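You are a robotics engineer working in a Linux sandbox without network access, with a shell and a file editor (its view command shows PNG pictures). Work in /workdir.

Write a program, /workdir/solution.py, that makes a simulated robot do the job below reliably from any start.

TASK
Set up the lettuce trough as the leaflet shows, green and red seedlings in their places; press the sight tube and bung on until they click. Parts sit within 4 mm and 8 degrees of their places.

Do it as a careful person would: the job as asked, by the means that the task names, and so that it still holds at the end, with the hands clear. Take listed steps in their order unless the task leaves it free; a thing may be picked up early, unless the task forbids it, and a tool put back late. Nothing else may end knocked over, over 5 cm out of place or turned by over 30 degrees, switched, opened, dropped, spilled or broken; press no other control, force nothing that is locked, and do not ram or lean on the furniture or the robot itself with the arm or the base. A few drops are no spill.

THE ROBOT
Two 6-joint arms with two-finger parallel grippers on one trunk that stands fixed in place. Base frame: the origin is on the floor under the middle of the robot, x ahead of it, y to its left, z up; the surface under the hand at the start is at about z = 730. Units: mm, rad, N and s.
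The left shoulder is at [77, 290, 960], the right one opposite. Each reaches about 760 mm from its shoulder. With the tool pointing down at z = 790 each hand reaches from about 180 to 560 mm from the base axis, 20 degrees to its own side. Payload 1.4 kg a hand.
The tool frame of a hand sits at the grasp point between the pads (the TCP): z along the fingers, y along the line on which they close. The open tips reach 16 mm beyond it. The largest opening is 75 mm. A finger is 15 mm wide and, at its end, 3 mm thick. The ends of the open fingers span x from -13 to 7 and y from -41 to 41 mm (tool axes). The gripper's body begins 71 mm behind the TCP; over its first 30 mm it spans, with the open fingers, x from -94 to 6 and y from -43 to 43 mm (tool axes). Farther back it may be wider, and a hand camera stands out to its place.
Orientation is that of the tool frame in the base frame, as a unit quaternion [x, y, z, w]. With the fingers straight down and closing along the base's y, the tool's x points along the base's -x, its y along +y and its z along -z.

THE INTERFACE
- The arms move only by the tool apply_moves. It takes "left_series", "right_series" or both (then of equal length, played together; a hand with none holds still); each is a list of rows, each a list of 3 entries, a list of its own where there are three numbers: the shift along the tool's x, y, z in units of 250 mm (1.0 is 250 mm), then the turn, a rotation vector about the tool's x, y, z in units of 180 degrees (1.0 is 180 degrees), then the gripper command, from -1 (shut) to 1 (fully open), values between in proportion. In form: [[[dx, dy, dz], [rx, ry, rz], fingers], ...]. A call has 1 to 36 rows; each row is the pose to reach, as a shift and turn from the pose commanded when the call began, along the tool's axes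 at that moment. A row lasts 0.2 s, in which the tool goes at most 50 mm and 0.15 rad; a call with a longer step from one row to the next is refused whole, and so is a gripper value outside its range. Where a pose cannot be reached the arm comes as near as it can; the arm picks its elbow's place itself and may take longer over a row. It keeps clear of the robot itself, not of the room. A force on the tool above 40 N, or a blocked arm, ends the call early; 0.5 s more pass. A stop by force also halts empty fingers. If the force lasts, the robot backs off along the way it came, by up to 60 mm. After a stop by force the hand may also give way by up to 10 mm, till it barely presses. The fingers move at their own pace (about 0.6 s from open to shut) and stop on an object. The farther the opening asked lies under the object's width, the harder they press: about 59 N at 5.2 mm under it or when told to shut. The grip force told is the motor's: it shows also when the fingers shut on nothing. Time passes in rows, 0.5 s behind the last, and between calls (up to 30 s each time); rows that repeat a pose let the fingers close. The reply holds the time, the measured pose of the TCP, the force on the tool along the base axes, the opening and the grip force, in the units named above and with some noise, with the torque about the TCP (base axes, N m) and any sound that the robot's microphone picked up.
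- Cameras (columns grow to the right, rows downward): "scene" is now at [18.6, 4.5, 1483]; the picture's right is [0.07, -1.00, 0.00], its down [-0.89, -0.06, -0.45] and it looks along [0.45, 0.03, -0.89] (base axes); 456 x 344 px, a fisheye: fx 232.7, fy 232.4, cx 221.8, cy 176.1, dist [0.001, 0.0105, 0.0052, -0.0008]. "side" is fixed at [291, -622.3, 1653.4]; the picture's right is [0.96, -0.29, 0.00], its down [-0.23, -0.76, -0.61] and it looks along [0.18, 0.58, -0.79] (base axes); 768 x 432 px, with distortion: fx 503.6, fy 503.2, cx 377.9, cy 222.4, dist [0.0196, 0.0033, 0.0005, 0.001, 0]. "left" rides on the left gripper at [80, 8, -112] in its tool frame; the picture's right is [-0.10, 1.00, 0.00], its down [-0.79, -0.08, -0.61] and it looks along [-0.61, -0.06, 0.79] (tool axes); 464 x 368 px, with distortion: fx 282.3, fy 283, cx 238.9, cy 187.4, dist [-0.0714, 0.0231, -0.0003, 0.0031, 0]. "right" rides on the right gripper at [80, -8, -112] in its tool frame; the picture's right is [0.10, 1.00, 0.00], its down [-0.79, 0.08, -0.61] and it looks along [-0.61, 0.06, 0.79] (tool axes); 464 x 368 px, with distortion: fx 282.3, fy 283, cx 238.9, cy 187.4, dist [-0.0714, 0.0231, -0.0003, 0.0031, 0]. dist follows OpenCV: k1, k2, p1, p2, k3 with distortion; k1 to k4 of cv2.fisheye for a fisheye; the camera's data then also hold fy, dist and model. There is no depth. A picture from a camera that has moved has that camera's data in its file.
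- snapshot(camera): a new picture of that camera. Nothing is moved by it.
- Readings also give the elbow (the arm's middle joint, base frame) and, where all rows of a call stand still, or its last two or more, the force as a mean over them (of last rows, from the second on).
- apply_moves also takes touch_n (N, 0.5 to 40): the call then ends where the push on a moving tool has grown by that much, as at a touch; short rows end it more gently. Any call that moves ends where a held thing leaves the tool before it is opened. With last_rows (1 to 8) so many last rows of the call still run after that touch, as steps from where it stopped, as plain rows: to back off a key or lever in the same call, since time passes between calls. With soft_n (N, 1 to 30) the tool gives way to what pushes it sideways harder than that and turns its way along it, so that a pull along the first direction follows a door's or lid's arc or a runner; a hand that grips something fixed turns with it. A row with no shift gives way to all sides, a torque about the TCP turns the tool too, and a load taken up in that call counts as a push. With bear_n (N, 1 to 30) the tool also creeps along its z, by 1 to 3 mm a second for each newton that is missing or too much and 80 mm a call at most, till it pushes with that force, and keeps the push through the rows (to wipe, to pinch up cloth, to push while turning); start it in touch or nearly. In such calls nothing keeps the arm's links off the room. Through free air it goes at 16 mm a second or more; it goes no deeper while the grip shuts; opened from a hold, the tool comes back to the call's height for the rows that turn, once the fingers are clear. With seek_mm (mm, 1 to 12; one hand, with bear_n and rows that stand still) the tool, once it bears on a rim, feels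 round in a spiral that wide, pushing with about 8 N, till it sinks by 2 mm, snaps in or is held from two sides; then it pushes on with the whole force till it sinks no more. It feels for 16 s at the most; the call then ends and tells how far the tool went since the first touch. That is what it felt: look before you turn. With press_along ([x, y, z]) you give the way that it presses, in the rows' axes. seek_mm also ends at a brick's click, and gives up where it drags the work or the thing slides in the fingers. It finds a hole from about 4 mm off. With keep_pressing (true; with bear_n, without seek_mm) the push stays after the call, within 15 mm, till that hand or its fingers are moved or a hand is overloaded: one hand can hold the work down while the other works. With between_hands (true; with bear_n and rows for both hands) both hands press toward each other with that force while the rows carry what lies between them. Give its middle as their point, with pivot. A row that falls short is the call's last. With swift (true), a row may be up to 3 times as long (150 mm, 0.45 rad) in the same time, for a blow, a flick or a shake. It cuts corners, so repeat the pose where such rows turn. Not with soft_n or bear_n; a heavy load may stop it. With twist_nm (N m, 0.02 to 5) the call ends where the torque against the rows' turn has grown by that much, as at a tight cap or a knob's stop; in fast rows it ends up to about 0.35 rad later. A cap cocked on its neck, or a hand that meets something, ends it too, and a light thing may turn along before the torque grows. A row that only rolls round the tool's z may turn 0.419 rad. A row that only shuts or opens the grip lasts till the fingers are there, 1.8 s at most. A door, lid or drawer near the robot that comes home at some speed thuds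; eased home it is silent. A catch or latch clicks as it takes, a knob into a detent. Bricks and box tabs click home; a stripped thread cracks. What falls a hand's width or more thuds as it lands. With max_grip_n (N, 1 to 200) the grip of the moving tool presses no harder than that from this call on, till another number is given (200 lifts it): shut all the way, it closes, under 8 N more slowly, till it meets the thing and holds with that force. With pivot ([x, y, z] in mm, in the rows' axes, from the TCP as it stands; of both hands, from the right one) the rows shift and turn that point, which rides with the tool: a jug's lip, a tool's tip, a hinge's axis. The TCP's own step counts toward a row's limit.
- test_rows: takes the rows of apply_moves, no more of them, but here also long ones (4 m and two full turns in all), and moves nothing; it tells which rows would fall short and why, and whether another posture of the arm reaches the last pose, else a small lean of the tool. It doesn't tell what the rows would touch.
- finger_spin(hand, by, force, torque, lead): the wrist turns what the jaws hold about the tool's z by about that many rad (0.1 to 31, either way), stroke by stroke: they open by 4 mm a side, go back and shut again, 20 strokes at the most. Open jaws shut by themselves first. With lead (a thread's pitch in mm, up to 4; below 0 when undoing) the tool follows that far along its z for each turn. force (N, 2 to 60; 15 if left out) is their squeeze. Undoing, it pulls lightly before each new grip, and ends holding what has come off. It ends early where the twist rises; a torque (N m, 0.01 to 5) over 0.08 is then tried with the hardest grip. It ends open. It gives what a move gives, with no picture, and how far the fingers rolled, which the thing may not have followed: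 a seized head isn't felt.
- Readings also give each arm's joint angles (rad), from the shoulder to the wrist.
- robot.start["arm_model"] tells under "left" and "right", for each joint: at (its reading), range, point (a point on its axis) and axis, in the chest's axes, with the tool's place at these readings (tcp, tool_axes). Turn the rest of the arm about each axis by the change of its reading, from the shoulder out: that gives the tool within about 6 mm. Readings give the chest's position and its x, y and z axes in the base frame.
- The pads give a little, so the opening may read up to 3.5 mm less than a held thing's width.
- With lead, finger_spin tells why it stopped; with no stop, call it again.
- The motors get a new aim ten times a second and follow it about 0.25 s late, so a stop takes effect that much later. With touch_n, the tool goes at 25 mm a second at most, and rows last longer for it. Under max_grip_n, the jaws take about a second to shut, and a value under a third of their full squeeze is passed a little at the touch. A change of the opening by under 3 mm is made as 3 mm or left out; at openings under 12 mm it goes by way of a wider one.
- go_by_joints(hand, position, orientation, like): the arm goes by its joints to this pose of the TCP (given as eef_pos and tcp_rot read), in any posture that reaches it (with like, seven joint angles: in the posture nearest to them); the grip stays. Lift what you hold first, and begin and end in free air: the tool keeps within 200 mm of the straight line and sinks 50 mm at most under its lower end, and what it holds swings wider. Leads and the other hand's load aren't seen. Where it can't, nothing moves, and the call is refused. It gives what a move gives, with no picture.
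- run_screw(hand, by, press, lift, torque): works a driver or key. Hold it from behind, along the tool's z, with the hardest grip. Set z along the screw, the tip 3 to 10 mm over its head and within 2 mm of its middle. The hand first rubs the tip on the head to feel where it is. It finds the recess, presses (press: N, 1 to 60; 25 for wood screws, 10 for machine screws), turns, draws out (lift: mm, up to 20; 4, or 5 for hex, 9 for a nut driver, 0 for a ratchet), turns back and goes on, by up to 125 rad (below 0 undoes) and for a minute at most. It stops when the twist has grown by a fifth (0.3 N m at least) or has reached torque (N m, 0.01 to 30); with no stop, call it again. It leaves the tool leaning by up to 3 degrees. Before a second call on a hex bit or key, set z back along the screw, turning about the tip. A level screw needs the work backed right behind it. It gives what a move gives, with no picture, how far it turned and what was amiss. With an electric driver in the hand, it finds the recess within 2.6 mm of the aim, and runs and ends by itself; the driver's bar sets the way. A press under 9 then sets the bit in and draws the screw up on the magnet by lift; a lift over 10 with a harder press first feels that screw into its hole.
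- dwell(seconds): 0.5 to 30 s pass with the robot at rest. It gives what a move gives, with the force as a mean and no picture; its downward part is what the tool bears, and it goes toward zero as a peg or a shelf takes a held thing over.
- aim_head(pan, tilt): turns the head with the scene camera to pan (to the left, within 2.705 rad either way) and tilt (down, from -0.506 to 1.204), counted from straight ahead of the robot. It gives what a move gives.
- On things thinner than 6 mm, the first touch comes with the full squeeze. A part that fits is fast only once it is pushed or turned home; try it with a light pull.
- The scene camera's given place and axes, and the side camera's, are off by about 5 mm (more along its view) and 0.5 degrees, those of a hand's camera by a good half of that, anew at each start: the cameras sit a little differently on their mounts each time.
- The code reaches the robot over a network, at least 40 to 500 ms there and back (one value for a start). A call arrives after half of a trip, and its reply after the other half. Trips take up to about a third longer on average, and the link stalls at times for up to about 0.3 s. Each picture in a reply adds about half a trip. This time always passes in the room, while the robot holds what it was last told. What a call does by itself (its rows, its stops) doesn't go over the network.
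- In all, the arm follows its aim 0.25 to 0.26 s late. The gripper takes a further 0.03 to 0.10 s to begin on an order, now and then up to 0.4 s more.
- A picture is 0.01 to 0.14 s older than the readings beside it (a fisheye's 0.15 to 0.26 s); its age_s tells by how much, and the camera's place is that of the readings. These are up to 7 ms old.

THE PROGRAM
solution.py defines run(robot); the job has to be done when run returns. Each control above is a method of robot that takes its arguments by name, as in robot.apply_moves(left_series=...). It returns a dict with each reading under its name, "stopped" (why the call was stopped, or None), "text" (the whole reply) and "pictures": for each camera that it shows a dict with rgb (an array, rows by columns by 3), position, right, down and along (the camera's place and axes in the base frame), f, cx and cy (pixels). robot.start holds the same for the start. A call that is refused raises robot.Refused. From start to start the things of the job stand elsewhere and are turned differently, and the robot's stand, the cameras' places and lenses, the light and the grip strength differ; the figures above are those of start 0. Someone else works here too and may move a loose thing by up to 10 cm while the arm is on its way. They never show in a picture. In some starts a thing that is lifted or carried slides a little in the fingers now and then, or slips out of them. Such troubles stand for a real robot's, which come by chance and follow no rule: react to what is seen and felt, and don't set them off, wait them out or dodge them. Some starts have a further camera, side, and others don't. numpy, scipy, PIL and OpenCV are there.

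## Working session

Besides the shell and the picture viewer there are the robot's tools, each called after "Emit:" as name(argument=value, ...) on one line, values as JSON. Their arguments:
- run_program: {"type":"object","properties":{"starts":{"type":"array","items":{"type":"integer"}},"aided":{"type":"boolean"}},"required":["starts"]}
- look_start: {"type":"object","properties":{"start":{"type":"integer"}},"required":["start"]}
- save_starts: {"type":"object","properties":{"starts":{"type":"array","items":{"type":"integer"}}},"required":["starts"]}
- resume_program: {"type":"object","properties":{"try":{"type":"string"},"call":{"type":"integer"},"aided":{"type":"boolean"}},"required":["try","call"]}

Start 0 reads:
time: 0.0
left_eef_pos: [304.6, 133.4, 1003.3]
left_tcp_rot: [0.005, 1.0, -0.006, 0.0]
left_wrist_force: [0.8, 0.9, -0.2]
left_ft_torque: [0.0, -0.02, 0.02]
left_gripper_width: 75.0
left_grasp_force: 0.0
left_joint angles: [0.52, 0.234, 0.0, 1.47, 1.431, 1.56, 0.51]
left_elbow: [130.9, 260.0, 1217.1]
right_eef_pos: [252.8, -475.7, 964.5]
right_tcp_rot: [0.004, 1.0, 0.0, -0.002]
right_wrist_force: [0.7, -0.4, 0.8]
right_ft_torque: [-0.02, 0.0, -0.01]
right_gripper_width: 75.0
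right_grasp_force: 0.1
right_joint angles: [-0.639, 0.091, 0.0, 1.791, 1.262, 1.573, -0.63]
right_elbow: [95.0, -325.9, 1223.1]
chest position: [-0.2, -0.0, 959.9]
chest axes: [[1.0, -0.0002, 0.0], [0.0002, 1.0, 0.0], [0.0, 0.0, 1.0]]
head pan, tilt: [0.068, 1.1]
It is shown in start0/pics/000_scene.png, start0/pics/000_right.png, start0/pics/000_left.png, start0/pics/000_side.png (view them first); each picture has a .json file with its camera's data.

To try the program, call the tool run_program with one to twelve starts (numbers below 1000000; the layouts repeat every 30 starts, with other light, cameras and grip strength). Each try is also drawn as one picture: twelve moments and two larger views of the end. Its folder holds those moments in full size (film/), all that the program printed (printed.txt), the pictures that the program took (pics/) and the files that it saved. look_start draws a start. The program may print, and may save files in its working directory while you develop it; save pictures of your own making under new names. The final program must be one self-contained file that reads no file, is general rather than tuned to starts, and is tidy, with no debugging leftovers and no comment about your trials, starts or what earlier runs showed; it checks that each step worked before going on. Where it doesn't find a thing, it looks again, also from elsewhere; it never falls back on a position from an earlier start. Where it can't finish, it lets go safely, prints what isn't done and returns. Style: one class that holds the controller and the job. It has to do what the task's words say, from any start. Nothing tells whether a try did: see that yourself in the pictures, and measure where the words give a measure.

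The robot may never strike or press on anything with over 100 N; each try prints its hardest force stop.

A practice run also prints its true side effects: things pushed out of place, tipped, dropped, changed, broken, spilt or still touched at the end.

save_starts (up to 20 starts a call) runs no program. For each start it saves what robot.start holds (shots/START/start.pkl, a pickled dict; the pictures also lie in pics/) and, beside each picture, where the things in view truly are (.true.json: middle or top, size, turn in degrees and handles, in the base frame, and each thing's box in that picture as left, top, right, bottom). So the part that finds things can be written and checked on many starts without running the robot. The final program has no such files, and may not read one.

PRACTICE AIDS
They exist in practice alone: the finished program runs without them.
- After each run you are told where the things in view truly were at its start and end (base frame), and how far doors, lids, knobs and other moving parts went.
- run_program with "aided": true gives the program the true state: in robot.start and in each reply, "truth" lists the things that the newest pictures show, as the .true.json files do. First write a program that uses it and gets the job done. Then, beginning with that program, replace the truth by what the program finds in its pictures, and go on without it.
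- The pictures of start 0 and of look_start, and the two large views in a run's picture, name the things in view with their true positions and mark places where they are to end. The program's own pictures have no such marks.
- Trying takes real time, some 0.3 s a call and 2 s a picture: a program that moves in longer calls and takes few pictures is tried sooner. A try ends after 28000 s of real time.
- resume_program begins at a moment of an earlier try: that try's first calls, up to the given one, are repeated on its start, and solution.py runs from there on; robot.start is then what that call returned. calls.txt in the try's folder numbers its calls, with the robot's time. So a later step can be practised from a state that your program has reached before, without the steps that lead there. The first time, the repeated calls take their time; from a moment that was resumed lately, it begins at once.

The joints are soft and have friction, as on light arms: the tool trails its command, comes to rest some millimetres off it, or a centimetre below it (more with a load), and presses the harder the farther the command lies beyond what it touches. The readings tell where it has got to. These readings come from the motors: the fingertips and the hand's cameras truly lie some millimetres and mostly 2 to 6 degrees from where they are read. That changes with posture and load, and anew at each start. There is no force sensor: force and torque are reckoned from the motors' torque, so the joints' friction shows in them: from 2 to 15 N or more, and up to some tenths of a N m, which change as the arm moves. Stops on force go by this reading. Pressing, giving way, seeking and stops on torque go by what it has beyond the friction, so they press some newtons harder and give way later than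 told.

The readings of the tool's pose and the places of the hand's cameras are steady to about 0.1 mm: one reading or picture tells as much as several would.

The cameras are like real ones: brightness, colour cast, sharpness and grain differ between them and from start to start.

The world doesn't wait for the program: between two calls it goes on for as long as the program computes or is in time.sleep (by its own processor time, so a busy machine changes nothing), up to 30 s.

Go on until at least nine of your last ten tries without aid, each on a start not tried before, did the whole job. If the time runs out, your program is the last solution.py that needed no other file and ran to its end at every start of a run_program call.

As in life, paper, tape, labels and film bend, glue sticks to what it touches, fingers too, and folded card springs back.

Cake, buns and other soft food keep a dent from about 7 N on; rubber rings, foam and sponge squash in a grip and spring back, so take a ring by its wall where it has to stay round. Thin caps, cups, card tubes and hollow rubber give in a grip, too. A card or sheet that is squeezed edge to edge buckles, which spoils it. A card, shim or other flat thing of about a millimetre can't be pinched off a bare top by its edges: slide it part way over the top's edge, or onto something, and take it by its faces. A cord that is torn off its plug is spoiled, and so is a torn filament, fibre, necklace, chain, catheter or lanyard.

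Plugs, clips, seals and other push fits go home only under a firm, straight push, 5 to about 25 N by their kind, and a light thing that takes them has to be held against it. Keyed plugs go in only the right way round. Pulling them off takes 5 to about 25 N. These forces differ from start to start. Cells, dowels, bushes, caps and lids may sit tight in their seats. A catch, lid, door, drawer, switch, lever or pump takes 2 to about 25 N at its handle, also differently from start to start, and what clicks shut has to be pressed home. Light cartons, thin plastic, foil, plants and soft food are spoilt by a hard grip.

```bash
cd /workdir; ls -laR . | head -50; for f in start0/pics/*.json; do echo $f; cat $f; echo; done; nproc; free -g; python3 -V; pip list 2>/dev/null
```

```text
.:
total 16
drwxr-xr-x  4 agent agent 4096 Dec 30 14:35 .
drwxr-xr-x 22 root  root  4096 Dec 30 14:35 ..
drwxr-xr-x  2 agent agent 4096 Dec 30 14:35 pics
drwxr-xr-x  3 agent agent 4096 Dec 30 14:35 start0

./pics:
total 8
drwxr-xr-x 2 agent agent 4096 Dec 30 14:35 .
drwxr-xr-x 4 agent agent 4096 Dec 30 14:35 ..

./start0:
total 12
drwxr-xr-x 3 agent agent 4096 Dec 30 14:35 .
drwxr-xr-x 4 agent agent 4096 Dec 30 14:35 ..
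drwxr-xr-x 2 agent agent 4096 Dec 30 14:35 pics

./start0/pics:
total 1204
drwxr-xr-x 2 agent agent   4096 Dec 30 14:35 .
drwxr-xr-x 3 agent agent   4096 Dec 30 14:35 ..
-rw-r--r-- 1 agent agent    277 Jan  1  1970 000_left.json
-rw-r--r-- 1 agent agent 229986 Jan  1  1970 000_left.png
-rw-r--r-- 1 agent agent    275 Jan  1  1970 000_right.json
-rw-r--r-- 1 agent agent 208657 Jan  1  1970 000_right.png
-rw-r--r-- 1 agent agent    268 Jan  1  1970 000_scene.json
-rw-r--r-- 1 agent agent 250151 Jan  1  1970 000_scene.png
-rw-r--r-- 1 agent agent    273 Jan  1  1970 000_side.json
-rw-r--r-- 1 agent agent 508376 Jan  1  1970 000_side.png
start0/pics/000_left.json
{"position": [224.6, 143.6, 1115.9], "right": [0.1074, 0.9942, -0.0107], "down": [0.7858, -0.0782, 0.6135], "along": [0.6091, -0.0743, -0.7896], "f": 282.3, "cx": 238.9, "cy": 187.4, "fy": 283.0, "dist": [-0.0714, 0.0231, -0.0003, 0.0031, 0], "model": "radial", "age_s": 0.041}
start0/pics/000_right.json
{"position": [172.6, -482.7, 1076.9], "right": [-0.0895, 0.996, 0.0011], "down": [0.7903, 0.0703, 0.6086], "along": [0.6061, 0.0553, -0.7934], "f": 282.3, "cx": 238.9, "cy": 187.4, "fy": 283.0, "dist": [-0.0714, 0.0231, -0.0003, 0.0031, 0], "model": "radial", "age_s": 0.049}
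start0/pics/000_scene.json
{"position": [18.6, 4.5, 1483.0], "right": [0.0686, -0.9976, 0.0], "down": [-0.8887, -0.0611, -0.4543], "along": [0.4532, 0.0312, -0.8908], "f": 232.7, "cx": 221.8, "cy": 176.1, "fy": 232.4, "dist": [0.001, 0.0105, 0.0052, -0.0008], "model": "fisheye", "age_s": 0.258}
start0/pics/000_side.json
{"position": [291.0, -622.3, 1653.4], "right": [0.9563, -0.2925, 0.0], "down": [-0.2315, -0.7568, -0.6113], "along": [0.1788, 0.5846, -0.7914], "f": 503.6, "cx": 377.9, "cy": 222.4, "fy": 503.2, "dist": [0.0196, 0.0033, 0.0005, 0.001, 0], "model": "radial", "age_s": 0.097}
2
               total        used        free      shared  buff/cache   available
Mem:               3           0           3           0           0           3
Swap:              0           0           0
Python 3.13.15
```

View /workdir/start0/pics/000_scene.png

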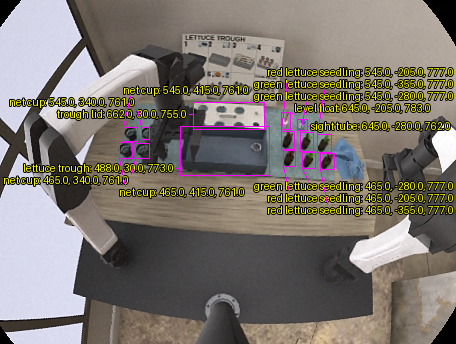

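View /workdir/start0/pics/000_right.png

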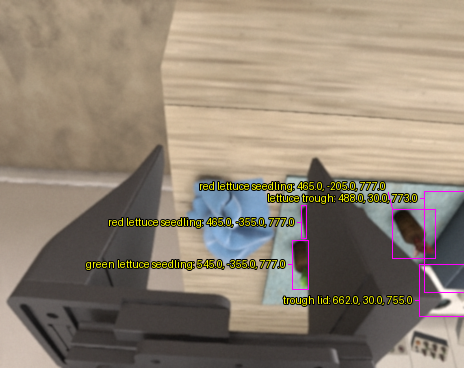

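View /workdir/start0/pics/000_left.png

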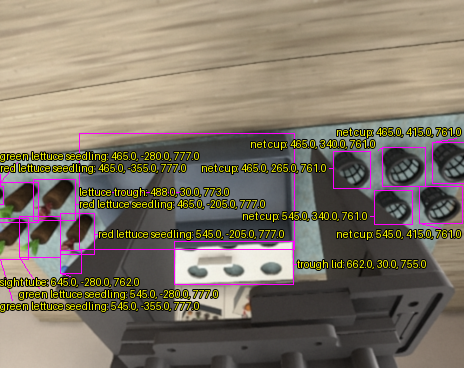

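View /workdir/start0/pics/000_side.png

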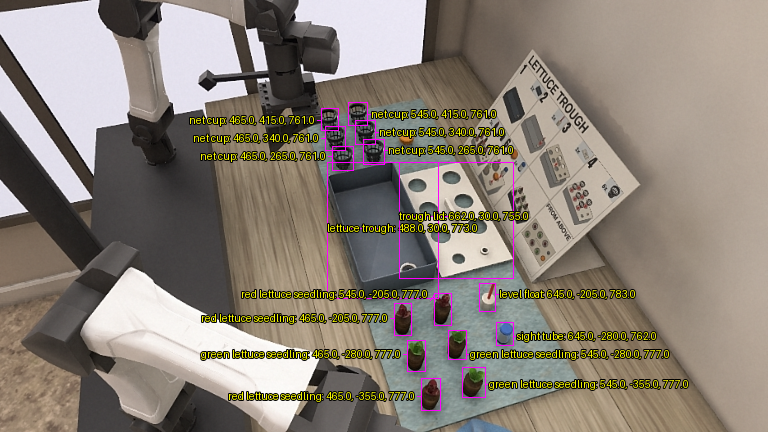

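Emit:
save_starts(starts=[0,1,2,3,4,5,6,7,8,9,10,11,12,13,14,15,16,17,18,19])

```text
shots/0: start.pkl, pics/000_scene.true.json, pics/000_right.true.json, pics/000_left.true.json, pics/000_side.true.json
shots/1: start.pkl, pics/000_scene.true.json, pics/000_right.true.json, pics/000_left.true.json, pics/000_side.true.json
shots/2: start.pkl, pics/000_scene.true.json, pics/000_right.true.json, pics/000_left.true.json, pics/000_side.true.json
shots/3: start.pkl, pics/000_scene.true.json, pics/000_right.true.json, pics/000_left.true.json, pics/000_side.true.json
shots/4: start.pkl, pics/000_scene.true.json, pics/000_right.true.json, pics/000_left.true.json, pics/000_side.true.json
shots/5: start.pkl, pics/000_scene.true.json, pics/000_right.true.json, pics/000_left.true.json, pics/000_side.true.json
shots/6: start.pkl, pics/000_scene.true.json, pics/000_right.true.json, pics/000_left.true.json, pics/000_side.true.json
shots/7: start.pkl, pics/000_scene.true.json, pics/000_right.true.json, pics/000_left.true.json, pics/000_side.true.json
shots/8: start.pkl, pics/000_scene.true.json, pics/000_right.true.json, pics/000_left.true.json, pics/000_side.true.json
shots/9: start.pkl, pics/000_scene.true.json, pics/000_right.true.json, pics/000_left.true.json, pics/000_side.true.json
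shots/10: start.pkl, pics/000_scene.true.json, pics/000_right.true.json, pics/000_left.true.json, pics/000_side.true.json
shots/11: start.pkl, pics/000_scene.true.json, pics/000_right.true.json, pics/000_left.true.json, pics/000_side.true.json
shots/12: start.pkl, pics/000_scene.true.json, pics/000_right.true.json, pics/000_left.true.json, pics/000_side.true.json
shots/13: start.pkl, pics/000_scene.true.json, pics/000_right.true.json, pics/000_left.true.json, pics/000_side.true.json
shots/14: start.pkl, pics/000_scene.true.json, pics/000_right.true.json, pics/000_left.true.json, pics/000_side.true.json
shots/15: start.pkl, pics/000_scene.true.json, pics/000_right.true.json, pics/000_left.true.json, pics/000_side.true.json
shots/16: start.pkl, pics/000_scene.true.json, pics/000_right.true.json, pics/000_left.true.json, pics/000_side.true.json
shots/17: start.pkl, pics/000_scene.true.json, pics/000_right.true.json, pics/000_left.true.json, pics/000_side.true.json
shots/18: start.pkl, pics/000_scene.true.json, pics/000_right.true.json, pics/000_left.true.json, pics/000_side.true.json
shots/19: start.pkl, pics/000_scene.true.json, pics/000_right.true.json, pics/000_left.true.json, pics/000_side.true.json
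```

Emit:
look_start(start=1)

```text
time: 0.0
left_eef_pos: [319.8, 96.8, 967.8]
left_tcp_rot: [0.003, 1.0, 0.001, 0.003]
left_wrist_force: [0.0, 0.4, 0.0]
left_ft_torque: [0.03, 0.01, 0.01]
left_gripper_width: 74.9
left_grasp_force: 0.0
left_joint angles: [0.592, 0.36, 0.0, 1.447, 1.332, 1.574, 0.585]
left_elbow: [153.9, 237.0, 1207.1]
right_eef_pos: [253.5, -480.1, 966.1]
right_tcp_rot: [0.004, 1.0, -0.003, -0.004]
right_wrist_force: [0.1, -0.3, -0.2]
right_ft_torque: [0.05, 0.01, 0.01]
right_gripper_width: 74.9
right_grasp_force: 0.1
right_joint angles: [-0.646, 0.105, 0.0, 1.773, 1.267, 1.58, -0.639]
right_elbow: [98.1, -328.8, 1223.0]
chest position: [0.0, 0.0, 959.9]
chest axes: [[1.0, -0.0002, 0.0], [0.0002, 1.0, 0.0], [0.0, 0.0, 1.0]]
head pan, tilt: [-0.129, 0.627]
pictures: runs/002_start1/pics/000_scene.png, runs/002_start1/pics/000_right.png, runs/002_start1/pics/000_left.png, runs/002_start1/pics/000_side.png
```

View /workdir/shots/0/pics/000_side.png

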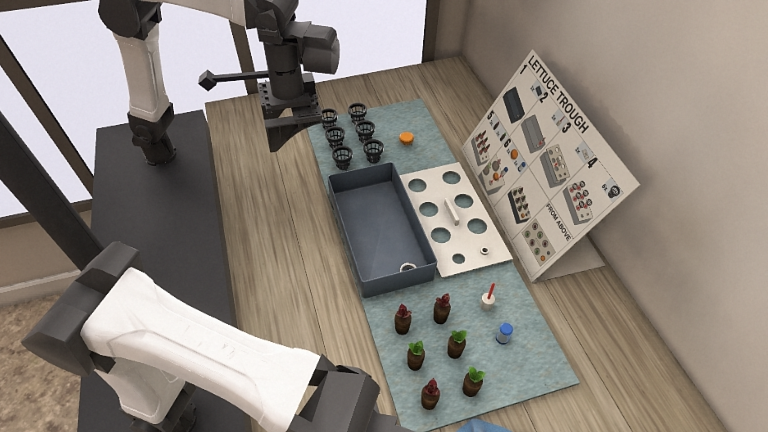

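View /workdir/runs/002_start1/pics/000_side.png

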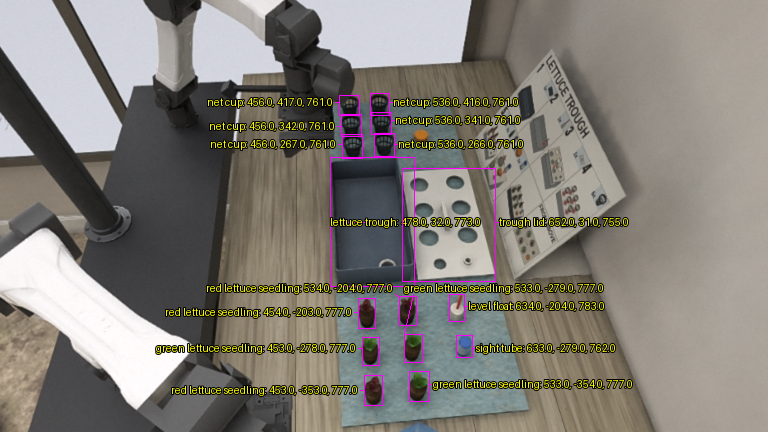

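Emit:
save_starts(starts=[20,21,22,23,24,25,26,27,28,29,30,31,32,33,34,35,36,37,38,39])

```text
shots/20: start.pkl, pics/000_scene.true.json, pics/000_right.true.json, pics/000_left.true.json, pics/000_side.true.json
shots/21: start.pkl, pics/000_scene.true.json, pics/000_right.true.json, pics/000_left.true.json, pics/000_side.true.json
shots/22: start.pkl, pics/000_scene.true.json, pics/000_right.true.json, pics/000_left.true.json, pics/000_side.true.json
shots/23: start.pkl, pics/000_scene.true.json, pics/000_right.true.json, pics/000_left.true.json, pics/000_side.true.json
shots/24: start.pkl, pics/000_scene.true.json, pics/000_right.true.json, pics/000_left.true.json, pics/000_side.true.json
shots/25: start.pkl, pics/000_scene.true.json, pics/000_right.true.json, pics/000_left.true.json, pics/000_side.true.json
shots/26: start.pkl, pics/000_scene.true.json, pics/000_right.true.json, pics/000_left.true.json, pics/000_side.true.json
shots/27: start.pkl, pics/000_scene.true.json, pics/000_right.true.json, pics/000_left.true.json, pics/000_side.true.json
shots/28: start.pkl, pics/000_scene.true.json, pics/000_right.true.json, pics/000_left.true.json, pics/000_side.true.json
shots/29: start.pkl, pics/000_scene.true.json, pics/000_right.true.json, pics/000_left.true.json, pics/000_side.true.json
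shots/30: start.pkl, pics/000_scene.true.json, pics/000_right.true.json, pics/000_left.true.json, pics/000_side.true.json
shots/31: start.pkl, pics/000_scene.true.json, pics/000_right.true.json, pics/000_left.true.json, pics/000_side.true.json
shots/32: start.pkl, pics/000_scene.true.json, pics/000_right.true.json, pics/000_left.true.json, pics/000_side.true.json
shots/33: start.pkl, pics/000_scene.true.json, pics/000_right.true.json, pics/000_left.true.json, pics/000_side.true.json
shots/34: start.pkl, pics/000_scene.true.json, pics/000_right.true.json, pics/000_left.true.json, pics/000_side.true.json
shots/35: start.pkl, pics/000_scene.true.json, pics/000_right.true.json, pics/000_left.true.json, pics/000_side.true.json
shots/36: start.pkl, pics/000_scene.true.json, pics/000_right.true.json, pics/000_left.true.json, pics/000_side.true.json
shots/37: start.pkl, pics/000_scene.true.json, pics/000_right.true.json, pics/000_left.true.json, pics/000_side.true.json
shots/38: start.pkl, pics/000_scene.true.json, pics/000_right.true.json, pics/000_left.true.json, pics/000_side.true.json
shots/39: start.pkl, pics/000_scene.true.json, pics/000_right.true.json, pics/000_left.true.json, pics/000_side.true.json
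```

```bash
cd /workdir; cat > /tmp/sum.py <<'E'
import json,glob,pickle,os
import numpy as np
for s in range(40):
    if not os.path.exists(f'shots/{s}'): continue
    st=pickle.load(open(f'shots/{s}/start.pkl','rb'))
    th={}
    for f in glob.glob(f'shots/{s}/pics/*.true.json'):
        for t in json.load(open(f))['things']:
            th[(t['name'],tuple(t['centre']))]=t
    names=sorted(set(k[0] for k in th))
    tr=[t for k,t in th.items() if k[0]=='lettuce trough']
    print(s,list(st['pictures']),tr[0]['centre'] if tr else None,tr[0]['yaw'] if tr else None,len(th),st['left_eef_pos'],st['right_eef_pos'],st['head pan, tilt'],st['chest position'])
    if s<3: print(names)
    p=st['pictures']['left'];print('    ',p['rgb'].shape,p['f'],p['cx'],p['cy'],st['pictures']['scene']['f'],st['pictures']['scene']['rgb'].shape,st['pictures']['scene']['position'])
E
python3 /tmp/sum.py
```

```text
0 ['scene', 'right', 'left', 'side'] [488.0, 30.0, 773.0] -90.0 16 [304.6, 133.4, 1003.3] [252.8, -475.7, 964.5] [0.068, 1.1] [-0.2, -0.0, 959.9]
['green lettuce seedling', 'lettuce trough', 'level float', 'net cup', 'red lettuce seedling', 'sight tube', 'trough lid']
     (368, 464, 3) 282.3 238.9 187.4 232.7 (344, 456, 3) [  18.6    4.5 1483. ]
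1 ['scene', 'right', 'left', 'side'] [478.0, 32.0, 773.0] -90.0 16 [319.8, 96.8, 967.8] [253.5, -480.1, 966.1] [-0.129, 0.627] [0.0, 0.0, 959.9]
['green lettuce seedling', 'lettuce trough', 'level float', 'net cup', 'red lettuce seedling', 'sight tube', 'trough lid']
     (368, 464, 3) 282.3 238.9 187.4 232.7 (344, 456, 3) [  43.8  -11.6 1520.5]
2 ['scene', 'right', 'left', 'side'] [480.0, 43.0, 773.0] -90.0 16 [270.9, 452.0, 1004.0] [255.7, -471.8, 998.2] [-0.061, 1.126] [-0.1, -0.1, 959.9]
['green lettuce seedling', 'lettuce trough', 'level float', 'net cup', 'red lettuce seedling', 'sight tube', 'trough lid']
     (368, 464, 3) 282.3 238.9 187.4 232.7 (344, 456, 3) [  16.7   -3.9 1481.3]
3 ['scene', 'right', 'left', 'side'] [488.0, 30.0, 773.0] -90.0 16 [270.3, 445.7, 965.6] [253.8, -478.0, 1016.7] [-0.093, 0.691] [0.1, 0.1, 960.0]
     (368, 464, 3) 282.3 238.9 187.4 232.7 (344, 456, 3) [  41.7   -8.1 1514.6]
4 ['scene', 'right', 'left', 'side'] [474.0, 34.0, 773.0] -91.0 16 [273.0, 449.3, 1021.2] [250.1, -473.7, 965.5] [0.075, 0.848] [0.1, -0.0, 960.0]
     (368, 464, 3) 282.3 238.9 187.4 232.7 (344, 456, 3) [  34.4    6.  1501.3]
5 ['scene', 'right', 'left', 'side'] [477.0, 31.0, 773.0] -89.0 16 [303.4, 137.7, 1018.2] [252.1, -477.6, 965.6] [-0.279, 0.75] [0.1, 0.1, 960.1]
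     (368, 464, 3) 282.3 238.9 187.4 232.7 (344, 456, 3) [  36.2  -23.5 1509.6]
6 ['scene', 'right', 'left', 'side'] [480.0, 35.0, 773.0] -90.0 16 [272.7, 450.0, 1006.6] [255.2, -475.5, 1015.5] [-0.26, 0.92] [0.0, -0.0, 959.9]
     (368, 464, 3) 282.3 238.9 187.4 232.7 (344, 456, 3) [  28.   -19.7 1495.8]
7 ['scene', 'right', 'left', 'side'] [488.0, 30.0, 773.0] -90.0 16 [302.6, 135.5, 1011.7] [251.8, -477.1, 984.2] [-0.288, 0.873] [-0.0, 0.1, 960.0]
     (368, 464, 3) 282.3 238.9 187.4 232.7 (344, 456, 3) [  30.   -22.4 1499.3]
8 ['scene', 'right', 'left', 'side'] [488.0, 30.0, 773.0] -90.0 16 [274.8, 449.2, 964.6] [250.3, -474.6, 964.6] [0.157, 0.965] [-0.1, -0.0, 960.1]
     (368, 464, 3) 282.3 238.9 187.4 232.7 (344, 456, 3) [  26.9   11.6 1492.4]
9 ['scene', 'right', 'left', 'side'] [484.0, 30.0, 773.0] -90.0 16 [316.5, 97.7, 968.3] [333.1, -210.5, 967.3] [-0.024, 0.628] [-0.2, -0.1, 960.0]
     (368, 464, 3) 282.3 238.9 187.4 232.7 (344, 456, 3) [  44.4   -2.2 1520.3]
10 ['scene', 'right', 'left', 'side'] [473.0, 32.0, 773.0] -90.0 16 [272.7, 447.6, 965.7] [252.7, -476.0, 968.1] [0.335, 0.674] [0.1, -0.2, 960.0]
     (368, 464, 3) 282.3 238.9 187.4 232.7 (344, 456, 3) [  37.8   29.2 1516.2]
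11 ['scene', 'right', 'left', 'side'] [476.0, 36.0, 773.0] -92.0 16 [273.1, 451.4, 963.6] [254.9, -475.0, 1010.5] [0.29, 0.96] [-0.1, 0.1, 959.8]
     (368, 464, 3) 282.3 238.9 187.4 232.7 (344, 456, 3) [  25.1   21.1 1492.8]
12 ['scene', 'right', 'left', 'side'] [484.0, 43.0, 773.0] -90.0 16 [270.4, 452.4, 987.2] [256.2, -473.9, 965.8] [0.398, 1.094] [0.1, 0.0, 959.9]
     (368, 464, 3) 282.3 238.9 187.4 232.7 (344, 456, 3) [  14.    25.2 1483.3]
13 ['scene', 'right', 'left', 'side'] [474.0, 40.0, 773.0] -89.0 16 [318.9, 106.7, 967.4] [255.2, -473.4, 965.6] [0.295, 0.716] [-0.0, -0.1, 959.8]
     (368, 464, 3) 282.3 238.9 187.4 232.7 (344, 456, 3) [  37.3   25.2 1512.5]
14 ['scene', 'right', 'left', 'side'] [480.0, 37.0, 773.0] -91.0 16 [271.9, 450.3, 965.5] [253.8, -477.1, 966.3] [-0.007, 0.632] [0.0, -0.1, 959.8]
     (368, 464, 3) 282.3 238.9 187.4 232.7 (344, 456, 3) [ 4.4200e+01 -7.0000e-01  1.5199e+03]
15 ['scene', 'right', 'left', 'side'] [482.0, 33.0, 773.0] -91.0 16 [270.9, 446.6, 963.9] [251.5, -475.1, 964.3] [-0.271, 1.126] [0.0, -0.1, 960.0]
     (368, 464, 3) 282.3 238.9 187.4 232.7 (344, 456, 3) [  14.6  -16.8 1481.4]
16 ['scene', 'right', 'left', 'side'] [488.0, 30.0, 773.0] -90.0 16 [307.7, 137.6, 1014.9] [252.9, -477.2, 964.5] [0.073, 0.576] [0.1, 0.3, 960.0]
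     (368, 464, 3) 282.3 238.9 187.4 232.7 (344, 456, 3) [  45.8    6.8 1525. ]
17 ['scene', 'right', 'left', 'side'] [488.0, 30.0, 773.0] -90.0 16 [276.6, 449.9, 965.1] [250.4, -477.4, 965.5] [0.325, 0.794] [0.1, -0.2, 960.0]
     (368, 464, 3) 282.3 238.9 187.4 232.7 (344, 456, 3) [  33.1   26.6 1505.8]
18 ['scene', 'right', 'left', 'side'] [488.0, 30.0, 773.0] -90.0 16 [275.1, 450.6, 964.1] [252.4, -477.7, 965.0] [0.117, 0.616] [0.1, 0.0, 960.0]
     (368, 464, 3) 282.3 238.9 187.4 232.7 (344, 456, 3) [  44.2   10.6 1521.4]
19 ['scene', 'right', 'left', 'side'] [482.0, 42.0, 773.0] -90.0 16 [312.6, 111.1, 967.9] [256.3, -473.4, 1006.1] [-0.18, 1.182] [0.1, 0.2, 959.9]
     (368, 464, 3) 282.3 238.9 187.4 232.7 (344, 456, 3) [  11.7  -10.4 1478. ]
20 ['scene', 'right', 'left', 'side'] [488.0, 30.0, 773.0] -90.0 16 [319.1, 89.5, 968.6] [252.7, -477.4, 1001.6] [-0.232, 1.1] [-0.0, 0.2, 960.1]
     (368, 464, 3) 282.3 238.9 187.4 232.7 (344, 456, 3) [  17.1  -14.9 1483.1]
21 ['scene', 'right', 'left', 'side'] [474.0, 43.0, 773.0] -91.0 16 [269.8, 452.0, 985.1] [256.9, -474.1, 984.4] [-0.244, 1.196] [0.1, 0.1, 960.0]
     (368, 464, 3) 282.3 238.9 187.4 232.7 (344, 456, 3) [   9.9  -13.9 1477.2]
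22 ['scene', 'right', 'left', 'side'] [476.0, 34.0, 773.0] -89.0 16 [306.5, 125.1, 967.9] [253.3, -475.2, 1007.2] [0.398, 0.803] [-0.1, -0.0, 959.9]
     (368, 464, 3) 282.3 238.9 187.4 232.7 (344, 456, 3) [  30.5   32.1 1505. ]
23 ['scene', 'right', 'left', 'side'] [488.0, 30.0, 773.0] -90.0 16 [272.8, 447.7, 965.2] [252.6, -479.8, 965.6] [0.241, 1.201] [-0.1, -0.2, 960.1]
     (368, 464, 3) 282.3 238.9 187.4 232.7 (344, 456, 3) [   9.6   13.6 1476.9]
24 ['scene', 'right', 'left', 'side'] [481.0, 40.0, 773.0] -90.0 16 [311.9, 114.7, 967.1] [254.9, -475.7, 964.8] [0.326, 0.852] [-0.0, 0.1, 959.9]
     (368, 464, 3) 282.3 238.9 187.4 232.7 (344, 456, 3) [  30.3   25.8 1501.1]
25 ['scene', 'right', 'left', 'side'] [476.0, 37.0, 773.0] -89.0 16 [316.8, 110.6, 967.4] [337.1, -203.2, 967.3] [-0.333, 0.998] [0.1, -0.0, 960.0]
     (368, 464, 3) 282.3 238.9 187.4 232.7 (344, 456, 3) [  21.8  -23.4 1489.9]
26 ['scene', 'right', 'left', 'side'] [475.0, 35.0, 773.0] -89.0 16 [270.4, 447.0, 1007.7] [253.2, -474.3, 964.8] [0.047, 0.824] [0.1, 0.2, 959.8]
     (368, 464, 3) 282.3 238.9 187.4 232.7 (344, 456, 3) [  35.8    3.9 1503.3]
27 ['scene', 'right', 'left', 'side'] [488.0, 30.0, 773.0] -90.0 16 [275.6, 449.6, 963.6] [249.9, -477.6, 965.7] [0.421, 1.201] [-0.1, -0.1, 959.9]
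     (368, 464, 3) 282.3 238.9 187.4 232.7 (344, 456, 3) [   6.2   23.3 1476.9]
28 ['scene', 'right', 'left', 'side'] [488.0, 30.0, 773.0] -90.0 16 [320.9, 85.3, 968.8] [250.0, -475.4, 964.6] [0.155, 1.026] [0.0, 0.0, 959.9]
     (368, 464, 3) 282.3 238.9 187.4 232.7 (344, 456, 3) [  23.    10.8 1488. ]
29 ['scene', 'right', 'left', 'side'] [478.0, 41.0, 773.0] -91.0 16 [272.3, 455.2, 966.1] [252.7, -474.4, 965.9] [0.105, 0.852] [0.0, -0.1, 960.1]
     (368, 464, 3) 282.3 238.9 187.4 232.7 (344, 456, 3) [  33.9    8.5 1501. ]
30 ['scene', 'right', 'left', 'side'] [488.0, 30.0, 773.0] -90.0 16 [272.7, 446.8, 1014.9] [253.1, -476.5, 964.4] [0.087, 0.716] [-0.2, -0.2, 960.1]
     (368, 464, 3) 282.3 238.9 187.4 232.7 (344, 456, 3) [  40.6    7.6 1512.5]
31 ['scene', 'right', 'left', 'side'] [478.0, 32.0, 773.0] -90.0 16 [308.4, 121.8, 1003.3] [253.2, -480.1, 966.1] [0.066, 0.709] [0.0, -0.0, 959.8]
     (368, 464, 3) 282.3 238.9 187.4 232.7 (344, 456, 3) [  41.1    5.7 1513.1]
32 ['scene', 'right', 'left', 'side'] [480.0, 43.0, 773.0] -90.0 16 [272.1, 454.4, 963.0] [368.7, -221.6, 967.3] [0.024, 0.846] [0.0, 0.0, 960.1]
     (368, 464, 3) 282.3 238.9 187.4 232.7 (344, 456, 3) [  34.7    2.  1501.5]
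33 ['scene', 'right', 'left', 'side'] [488.0, 30.0, 773.0] -90.0 16 [272.8, 447.6, 998.5] [253.9, -478.5, 1025.5] [0.159, 1.031] [-0.1, 0.0, 960.0]
     (368, 464, 3) 282.3 238.9 187.4 232.7 (344, 456, 3) [  22.7   10.9 1487.6]
34 ['scene', 'right', 'left', 'side'] [474.0, 34.0, 773.0] -91.0 16 [314.4, 108.5, 965.2] [252.0, -475.0, 965.2] [0.332, 1.145] [-0.0, -0.1, 960.0]
     (368, 464, 3) 282.3 238.9 187.4 232.7 (344, 456, 3) [  12.1   19.9 1480.1]
35 ['scene', 'right', 'left', 'side'] [477.0, 31.0, 773.0] -89.0 16 [274.0, 447.7, 1017.0] [252.6, -474.8, 1006.9] [0.187, 0.846] [-0.0, 0.0, 959.9]
     (368, 464, 3) 282.3 238.9 187.4 232.7 (344, 456, 3) [  33.3   15.  1501.5]
36 ['scene', 'right', 'left', 'side'] [480.0, 35.0, 773.0] -90.0 16 [272.3, 450.7, 964.3] [253.9, -473.8, 966.6] [0.086, 1.201] [0.1, 0.2, 959.8]
     (368, 464, 3) 282.3 238.9 187.4 232.7 (344, 456, 3) [  10.9    4.9 1476.9]
37 ['scene', 'right', 'left', 'side'] [488.0, 30.0, 773.0] -90.0 16 [317.2, 104.2, 967.5] [250.5, -475.9, 964.2] [0.389, 0.663] [0.1, 0.0, 960.0]
     (368, 464, 3) 282.3 238.9 187.4 232.7 (344, 456, 3) [  36.5   33.8 1517.1]
38 ['scene', 'right', 'left', 'side'] [488.0, 30.0, 773.0] -90.0 16 [303.5, 134.7, 988.4] [250.8, -478.0, 965.4] [-0.044, 1.185] [-0.1, 0.1, 960.1]
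     (368, 464, 3) 282.3 238.9 187.4 232.7 (344, 456, 3) [  12.4   -2.5 1477.8]
39 ['scene', 'right', 'left', 'side'] [484.0, 30.0, 773.0] -90.0 16 [275.5, 450.0, 964.5] [250.2, -475.0, 965.2] [-0.049, 0.737] [-0.0, -0.3, 960.1]
     (368, 464, 3) 282.3 238.9 187.4 232.7 (344, 456, 3) [  40.    -4.2 1510.8]
```

```bash
cd /workdir; cat > /tmp/sum2.py <<'E'
import json,glob,pickle,os
import numpy as np
from PIL import Image
for s in range(30):
    th={}
    for f in glob.glob(f'shots/{s}/pics/*.true.json'):
        for t in json.load(open(f))['things']:
            th[(t['name'],tuple(t['centre']))]=t
    tr=[t for k,t in th.items() if k[0]=='lettuce trough'][0]
    c=np.array(tr['centre'][:2])
    print(s,tr['yaw'],' '.join('%s%s'%(k[0][:2],tuple(int(v) for v in np.array(k[1][:2])-c)) for k in sorted(th)))
ims=[Image.open(f'shots/{s}/pics/000_side.png').resize((512,288)) for s in range(12)]
M=Image.new('RGB',(512*3,288*4))
for i,im in enumerate(ims): M.paste(im,(512*(i%3),288*(i//3)))
M.save('/tmp/m_side.png')
ims=[Image.open(f'shots/{s}/pics/000_scene.png') for s in range(12)]
M=Image.new('RGB',(456*4,344*3))
for i,im in enumerate(ims): M.paste(im,(456*(i%4),344*(i//4)))
M.save('/tmp/m_scene.png')
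E
python3 /tmp/sum2.py
```

```text
0 -90.0 gr(-23, -310) gr(57, -385) gr(57, -310) le(0, 0) le(157, -235) ne(-23, 235) ne(-23, 310) ne(-23, 385) ne(57, 235) ne(57, 310) ne(57, 385) re(-23, -385) re(-23, -235) re(57, -235) si(157, -310) tr(174, 0)
1 -90.0 gr(-25, -310) gr(55, -386) gr(55, -311) le(0, 0) le(156, -236) ne(-22, 235) ne(-22, 310) ne(-22, 385) ne(58, 234) ne(58, 309) ne(58, 384) re(-25, -385) re(-24, -235) re(56, -236) si(155, -311) tr(174, -1)
2 -90.0 gr(-22, -311) gr(58, -310) gr(59, -385) le(0, 0) le(158, -235) ne(-24, 234) ne(-24, 309) ne(-24, 384) ne(56, 235) ne(56, 310) ne(56, 385) re(-22, -236) re(-21, -386) re(58, -235) si(158, -310) tr(174, 0)
3 -90.0 gr(-23, -310) gr(57, -385) gr(57, -310) le(0, 0) le(157, -235) ne(-23, 235) ne(-23, 310) ne(-23, 385) ne(57, 235) ne(57, 310) ne(57, 385) re(-23, -385) re(-23, -235) re(57, -235) si(157, -310) tr(174, 0)
4 -91.0 gr(-26, -310) gr(53, -386) gr(54, -311) le(0, 0) le(155, -237) ne(-20, 235) ne(-19, 310) ne(-18, 385) ne(60, 234) ne(61, 309) ne(62, 384) re(-27, -385) re(-25, -235) re(55, -236) si(154, -312) tr(174, -2)
5 -89.0 gr(-19, -310) gr(61, -384) gr(61, -309) le(0, 0) le(160, -233) ne(-28, 385) ne(-27, 310) ne(-26, 235) ne(52, 386) ne(53, 311) ne(54, 236) re(-20, -235) re(-19, -385) re(60, -234) si(161, -308) tr(174, 2)
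6 -90.0 gr(-23, -310) gr(57, -385) gr(57, -310) le(0, 0) le(157, -235) ne(-22, 235) ne(-22, 310) ne(-22, 385) ne(58, 235) ne(58, 310) ne(58, 385) re(-23, -385) re(-23, -235) re(57, -235) si(157, -310) tr(174, 0)
7 -90.0 gr(-23, -310) gr(57, -385) gr(57, -310) le(0, 0) le(157, -235) ne(-23, 235) ne(-23, 310) ne(-23, 385) ne(57, 235) ne(57, 310) ne(57, 385) re(-23, -385) re(-23, -235) re(57, -235) si(157, -310) tr(174, 0)
8 -90.0 gr(-23, -310) gr(57, -385) gr(57, -310) le(0, 0) le(157, -235) ne(-23, 235) ne(-23, 310) ne(-23, 385) ne(57, 235) ne(57, 310) ne(57, 385) re(-23, -385) re(-23, -235) re(57, -235) si(157, -310) tr(174, 0)
9 -90.0 gr(-21, -310) gr(59, -309) gr(60, -384) le(0, 0) le(159, -234) ne(-26, 310) ne(-26, 385) ne(-25, 235) ne(54, 310) ne(54, 385) ne(55, 235) re(-21, -235) re(-20, -385) re(59, -234) si(159, -309) tr(174, 1)
10 -90.0 gr(-22, -310) gr(58, -385) gr(58, -310) le(0, 0) le(158, -235) ne(-23, 235) ne(-23, 310) ne(-23, 385) ne(57, 235) ne(57, 310) ne(57, 385) re(-22, -385) re(-22, -235) re(58, -235) si(158, -310) tr(174, 0)
11 -92.0 gr(-31, -310) gr(47, -387) gr(49, -312) le(0, 0) le(151, -240) ne(-16, 235) ne(-14, 310) ne(-12, 385) ne(64, 233) ne(66, 308) ne(68, 383) re(-33, -385) re(-29, -235) re(51, -237) si(149, -315) tr(174, -5)
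12 -90.0 gr(-21, -310) gr(59, -385) gr(59, -310) le(0, 0) le(158, -234) ne(-26, 385) ne(-25, 235) ne(-25, 310) ne(54, 385) ne(55, 235) ne(55, 310) re(-22, -235) re(-21, -385) re(58, -235) si(159, -309) tr(174, 1)
13 -89.0 gr(-18, -310) gr(62, -309) gr(63, -384) le(0, 0) le(160, -232) ne(-28, 385) ne(-27, 310) ne(-26, 235) ne(52, 386) ne(53, 311) ne(54, 236) re(-20, -235) re(-17, -385) re(60, -234) si(162, -307) tr(174, 3)
14 -91.0 gr(-29, -310) gr(50, -386) gr(51, -311) le(0, 0) le(152, -238) ne(-19, 235) ne(-17, 310) ne(-16, 385) ne(61, 234) ne(63, 309) ne(64, 384) re(-30, -385) re(-27, -235) re(53, -236) si(151, -313) tr(174, -3)
15 -91.0 gr(-26, -310) gr(53, -386) gr(54, -311) le(0, 0) le(155, -237) ne(-20, 235) ne(-19, 310) ne(-18, 385) ne(60, 234) ne(61, 309) ne(62, 384) re(-27, -385) re(-25, -235) re(55, -236) si(154, -312) tr(174, -2)
16 -90.0 gr(-23, -310) gr(57, -385) gr(57, -310) le(0, 0) le(157, -235) ne(-23, 235) ne(-23, 310) ne(-23, 385) ne(57, 235) ne(57, 310) ne(57, 385) re(-23, -385) re(-23, -235) re(57, -235) si(157, -310) tr(174, 0)
17 -90.0 gr(-23, -310) gr(57, -385) gr(57, -310) le(0, 0) le(157, -235) ne(-23, 235) ne(-23, 310) ne(-23, 385) ne(57, 235) ne(57, 310) ne(57, 385) re(-23, -385) re(-23, -235) re(57, -235) si(157, -310) tr(174, 0)
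18 -90.0 gr(-23, -310) gr(57, -385) gr(57, -310) le(0, 0) le(157, -235) ne(-23, 235) ne(-23, 310) ne(-23, 385) ne(57, 235) ne(57, 310) ne(57, 385) re(-23, -385) re(-23, -235) re(57, -235) si(157, -310) tr(174, 0)
19 -90.0 gr(-22, -311) gr(58, -385) gr(58, -310) le(0, 0) le(157, -235) ne(-24, 234) ne(-24, 309) ne(-24, 384) ne(56, 235) ne(56, 310) ne(56, 385) re(-23, -236) re(-22, -386) re(57, -235) si(158, -310) tr(174, 0)
20 -90.0 gr(-23, -310) gr(57, -385) gr(57, -310) le(0, 0) le(157, -235) ne(-23, 235) ne(-23, 310) ne(-23, 385) ne(57, 235) ne(57, 310) ne(57, 385) re(-23, -385) re(-23, -235) re(57, -235) si(157, -310) tr(174, 0)
21 -91.0 gr(-28, -309) gr(50, -386) gr(52, -311) le(0, 0) le(153, -237) ne(-18, 236) ne(-17, 311) ne(-15, 386) ne(62, 234) ne(63, 309) ne(65, 384) re(-30, -384) re(-27, -234) re(53, -236) si(152, -312) tr(174, -3)
22 -89.0 gr(-17, -310) gr(63, -309) gr(65, -384) le(0, 0) le(161, -232) ne(-31, 385) ne(-30, 310) ne(-28, 235) ne(49, 386) ne(50, 311) ne(52, 236) re(-19, -235) re(-15, -385) re(61, -234) si(163, -307) tr(174, 4)
23 -90.0 gr(-23, -310) gr(57, -385) gr(57, -310) le(0, 0) le(157, -235) ne(-23, 235) ne(-23, 310) ne(-23, 385) ne(57, 235) ne(57, 310) ne(57, 385) re(-23, -385) re(-23, -235) re(57, -235) si(157, -310) tr(174, 0)
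24 -90.0 gr(-22, -310) gr(58, -385) gr(58, -310) le(0, 0) le(158, -235) ne(-23, 235) ne(-23, 310) ne(-23, 385) ne(57, 235) ne(57, 310) ne(57, 385) re(-22, -385) re(-22, -235) re(58, -235) si(158, -310) tr(174, 0)
25 -89.0 gr(-18, -310) gr(62, -309) gr(64, -384) le(0, 0) le(161, -232) ne(-29, 385) ne(-28, 310) ne(-26, 235) ne(51, 386) ne(52, 311) ne(54, 236) re(-19, -235) re(-16, -385) re(61, -234) si(162, -307) tr(174, 3)
26 -89.0 gr(-20, -311) gr(60, -310) gr(61, -385) le(0, 0) le(159, -234) ne(-28, 384) ne(-27, 309) ne(-26, 234) ne(52, 385) ne(53, 310) ne(54, 235) re(-21, -236) re(-19, -386) re(59, -235) si(160, -309) tr(174, 2)
27 -90.0 gr(-23, -310) gr(57, -385) gr(57, -310) le(0, 0) le(157, -235) ne(-23, 235) ne(-23, 310) ne(-23, 385) ne(57, 235) ne(57, 310) ne(57, 385) re(-23, -385) re(-23, -235) re(57, -235) si(157, -310) tr(174, 0)
28 -90.0 gr(-23, -310) gr(57, -385) gr(57, -310) le(0, 0) le(157, -235) ne(-23, 235) ne(-23, 310) ne(-23, 385) ne(57, 235) ne(57, 310) ne(57, 385) re(-23, -385) re(-23, -235) re(57, -235) si(157, -310) tr(174, 0)
29 -91.0 gr(-31, -310) gr(47, -387) gr(49, -312) le(0, 0) le(151, -239) ne(-17, 235) ne(-15, 310) ne(-13, 385) ne(63, 233) ne(65, 308) ne(66, 383) re(-33, -385) re(-29, -235) re(51, -237) si(149, -314) tr(174, -5)
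```

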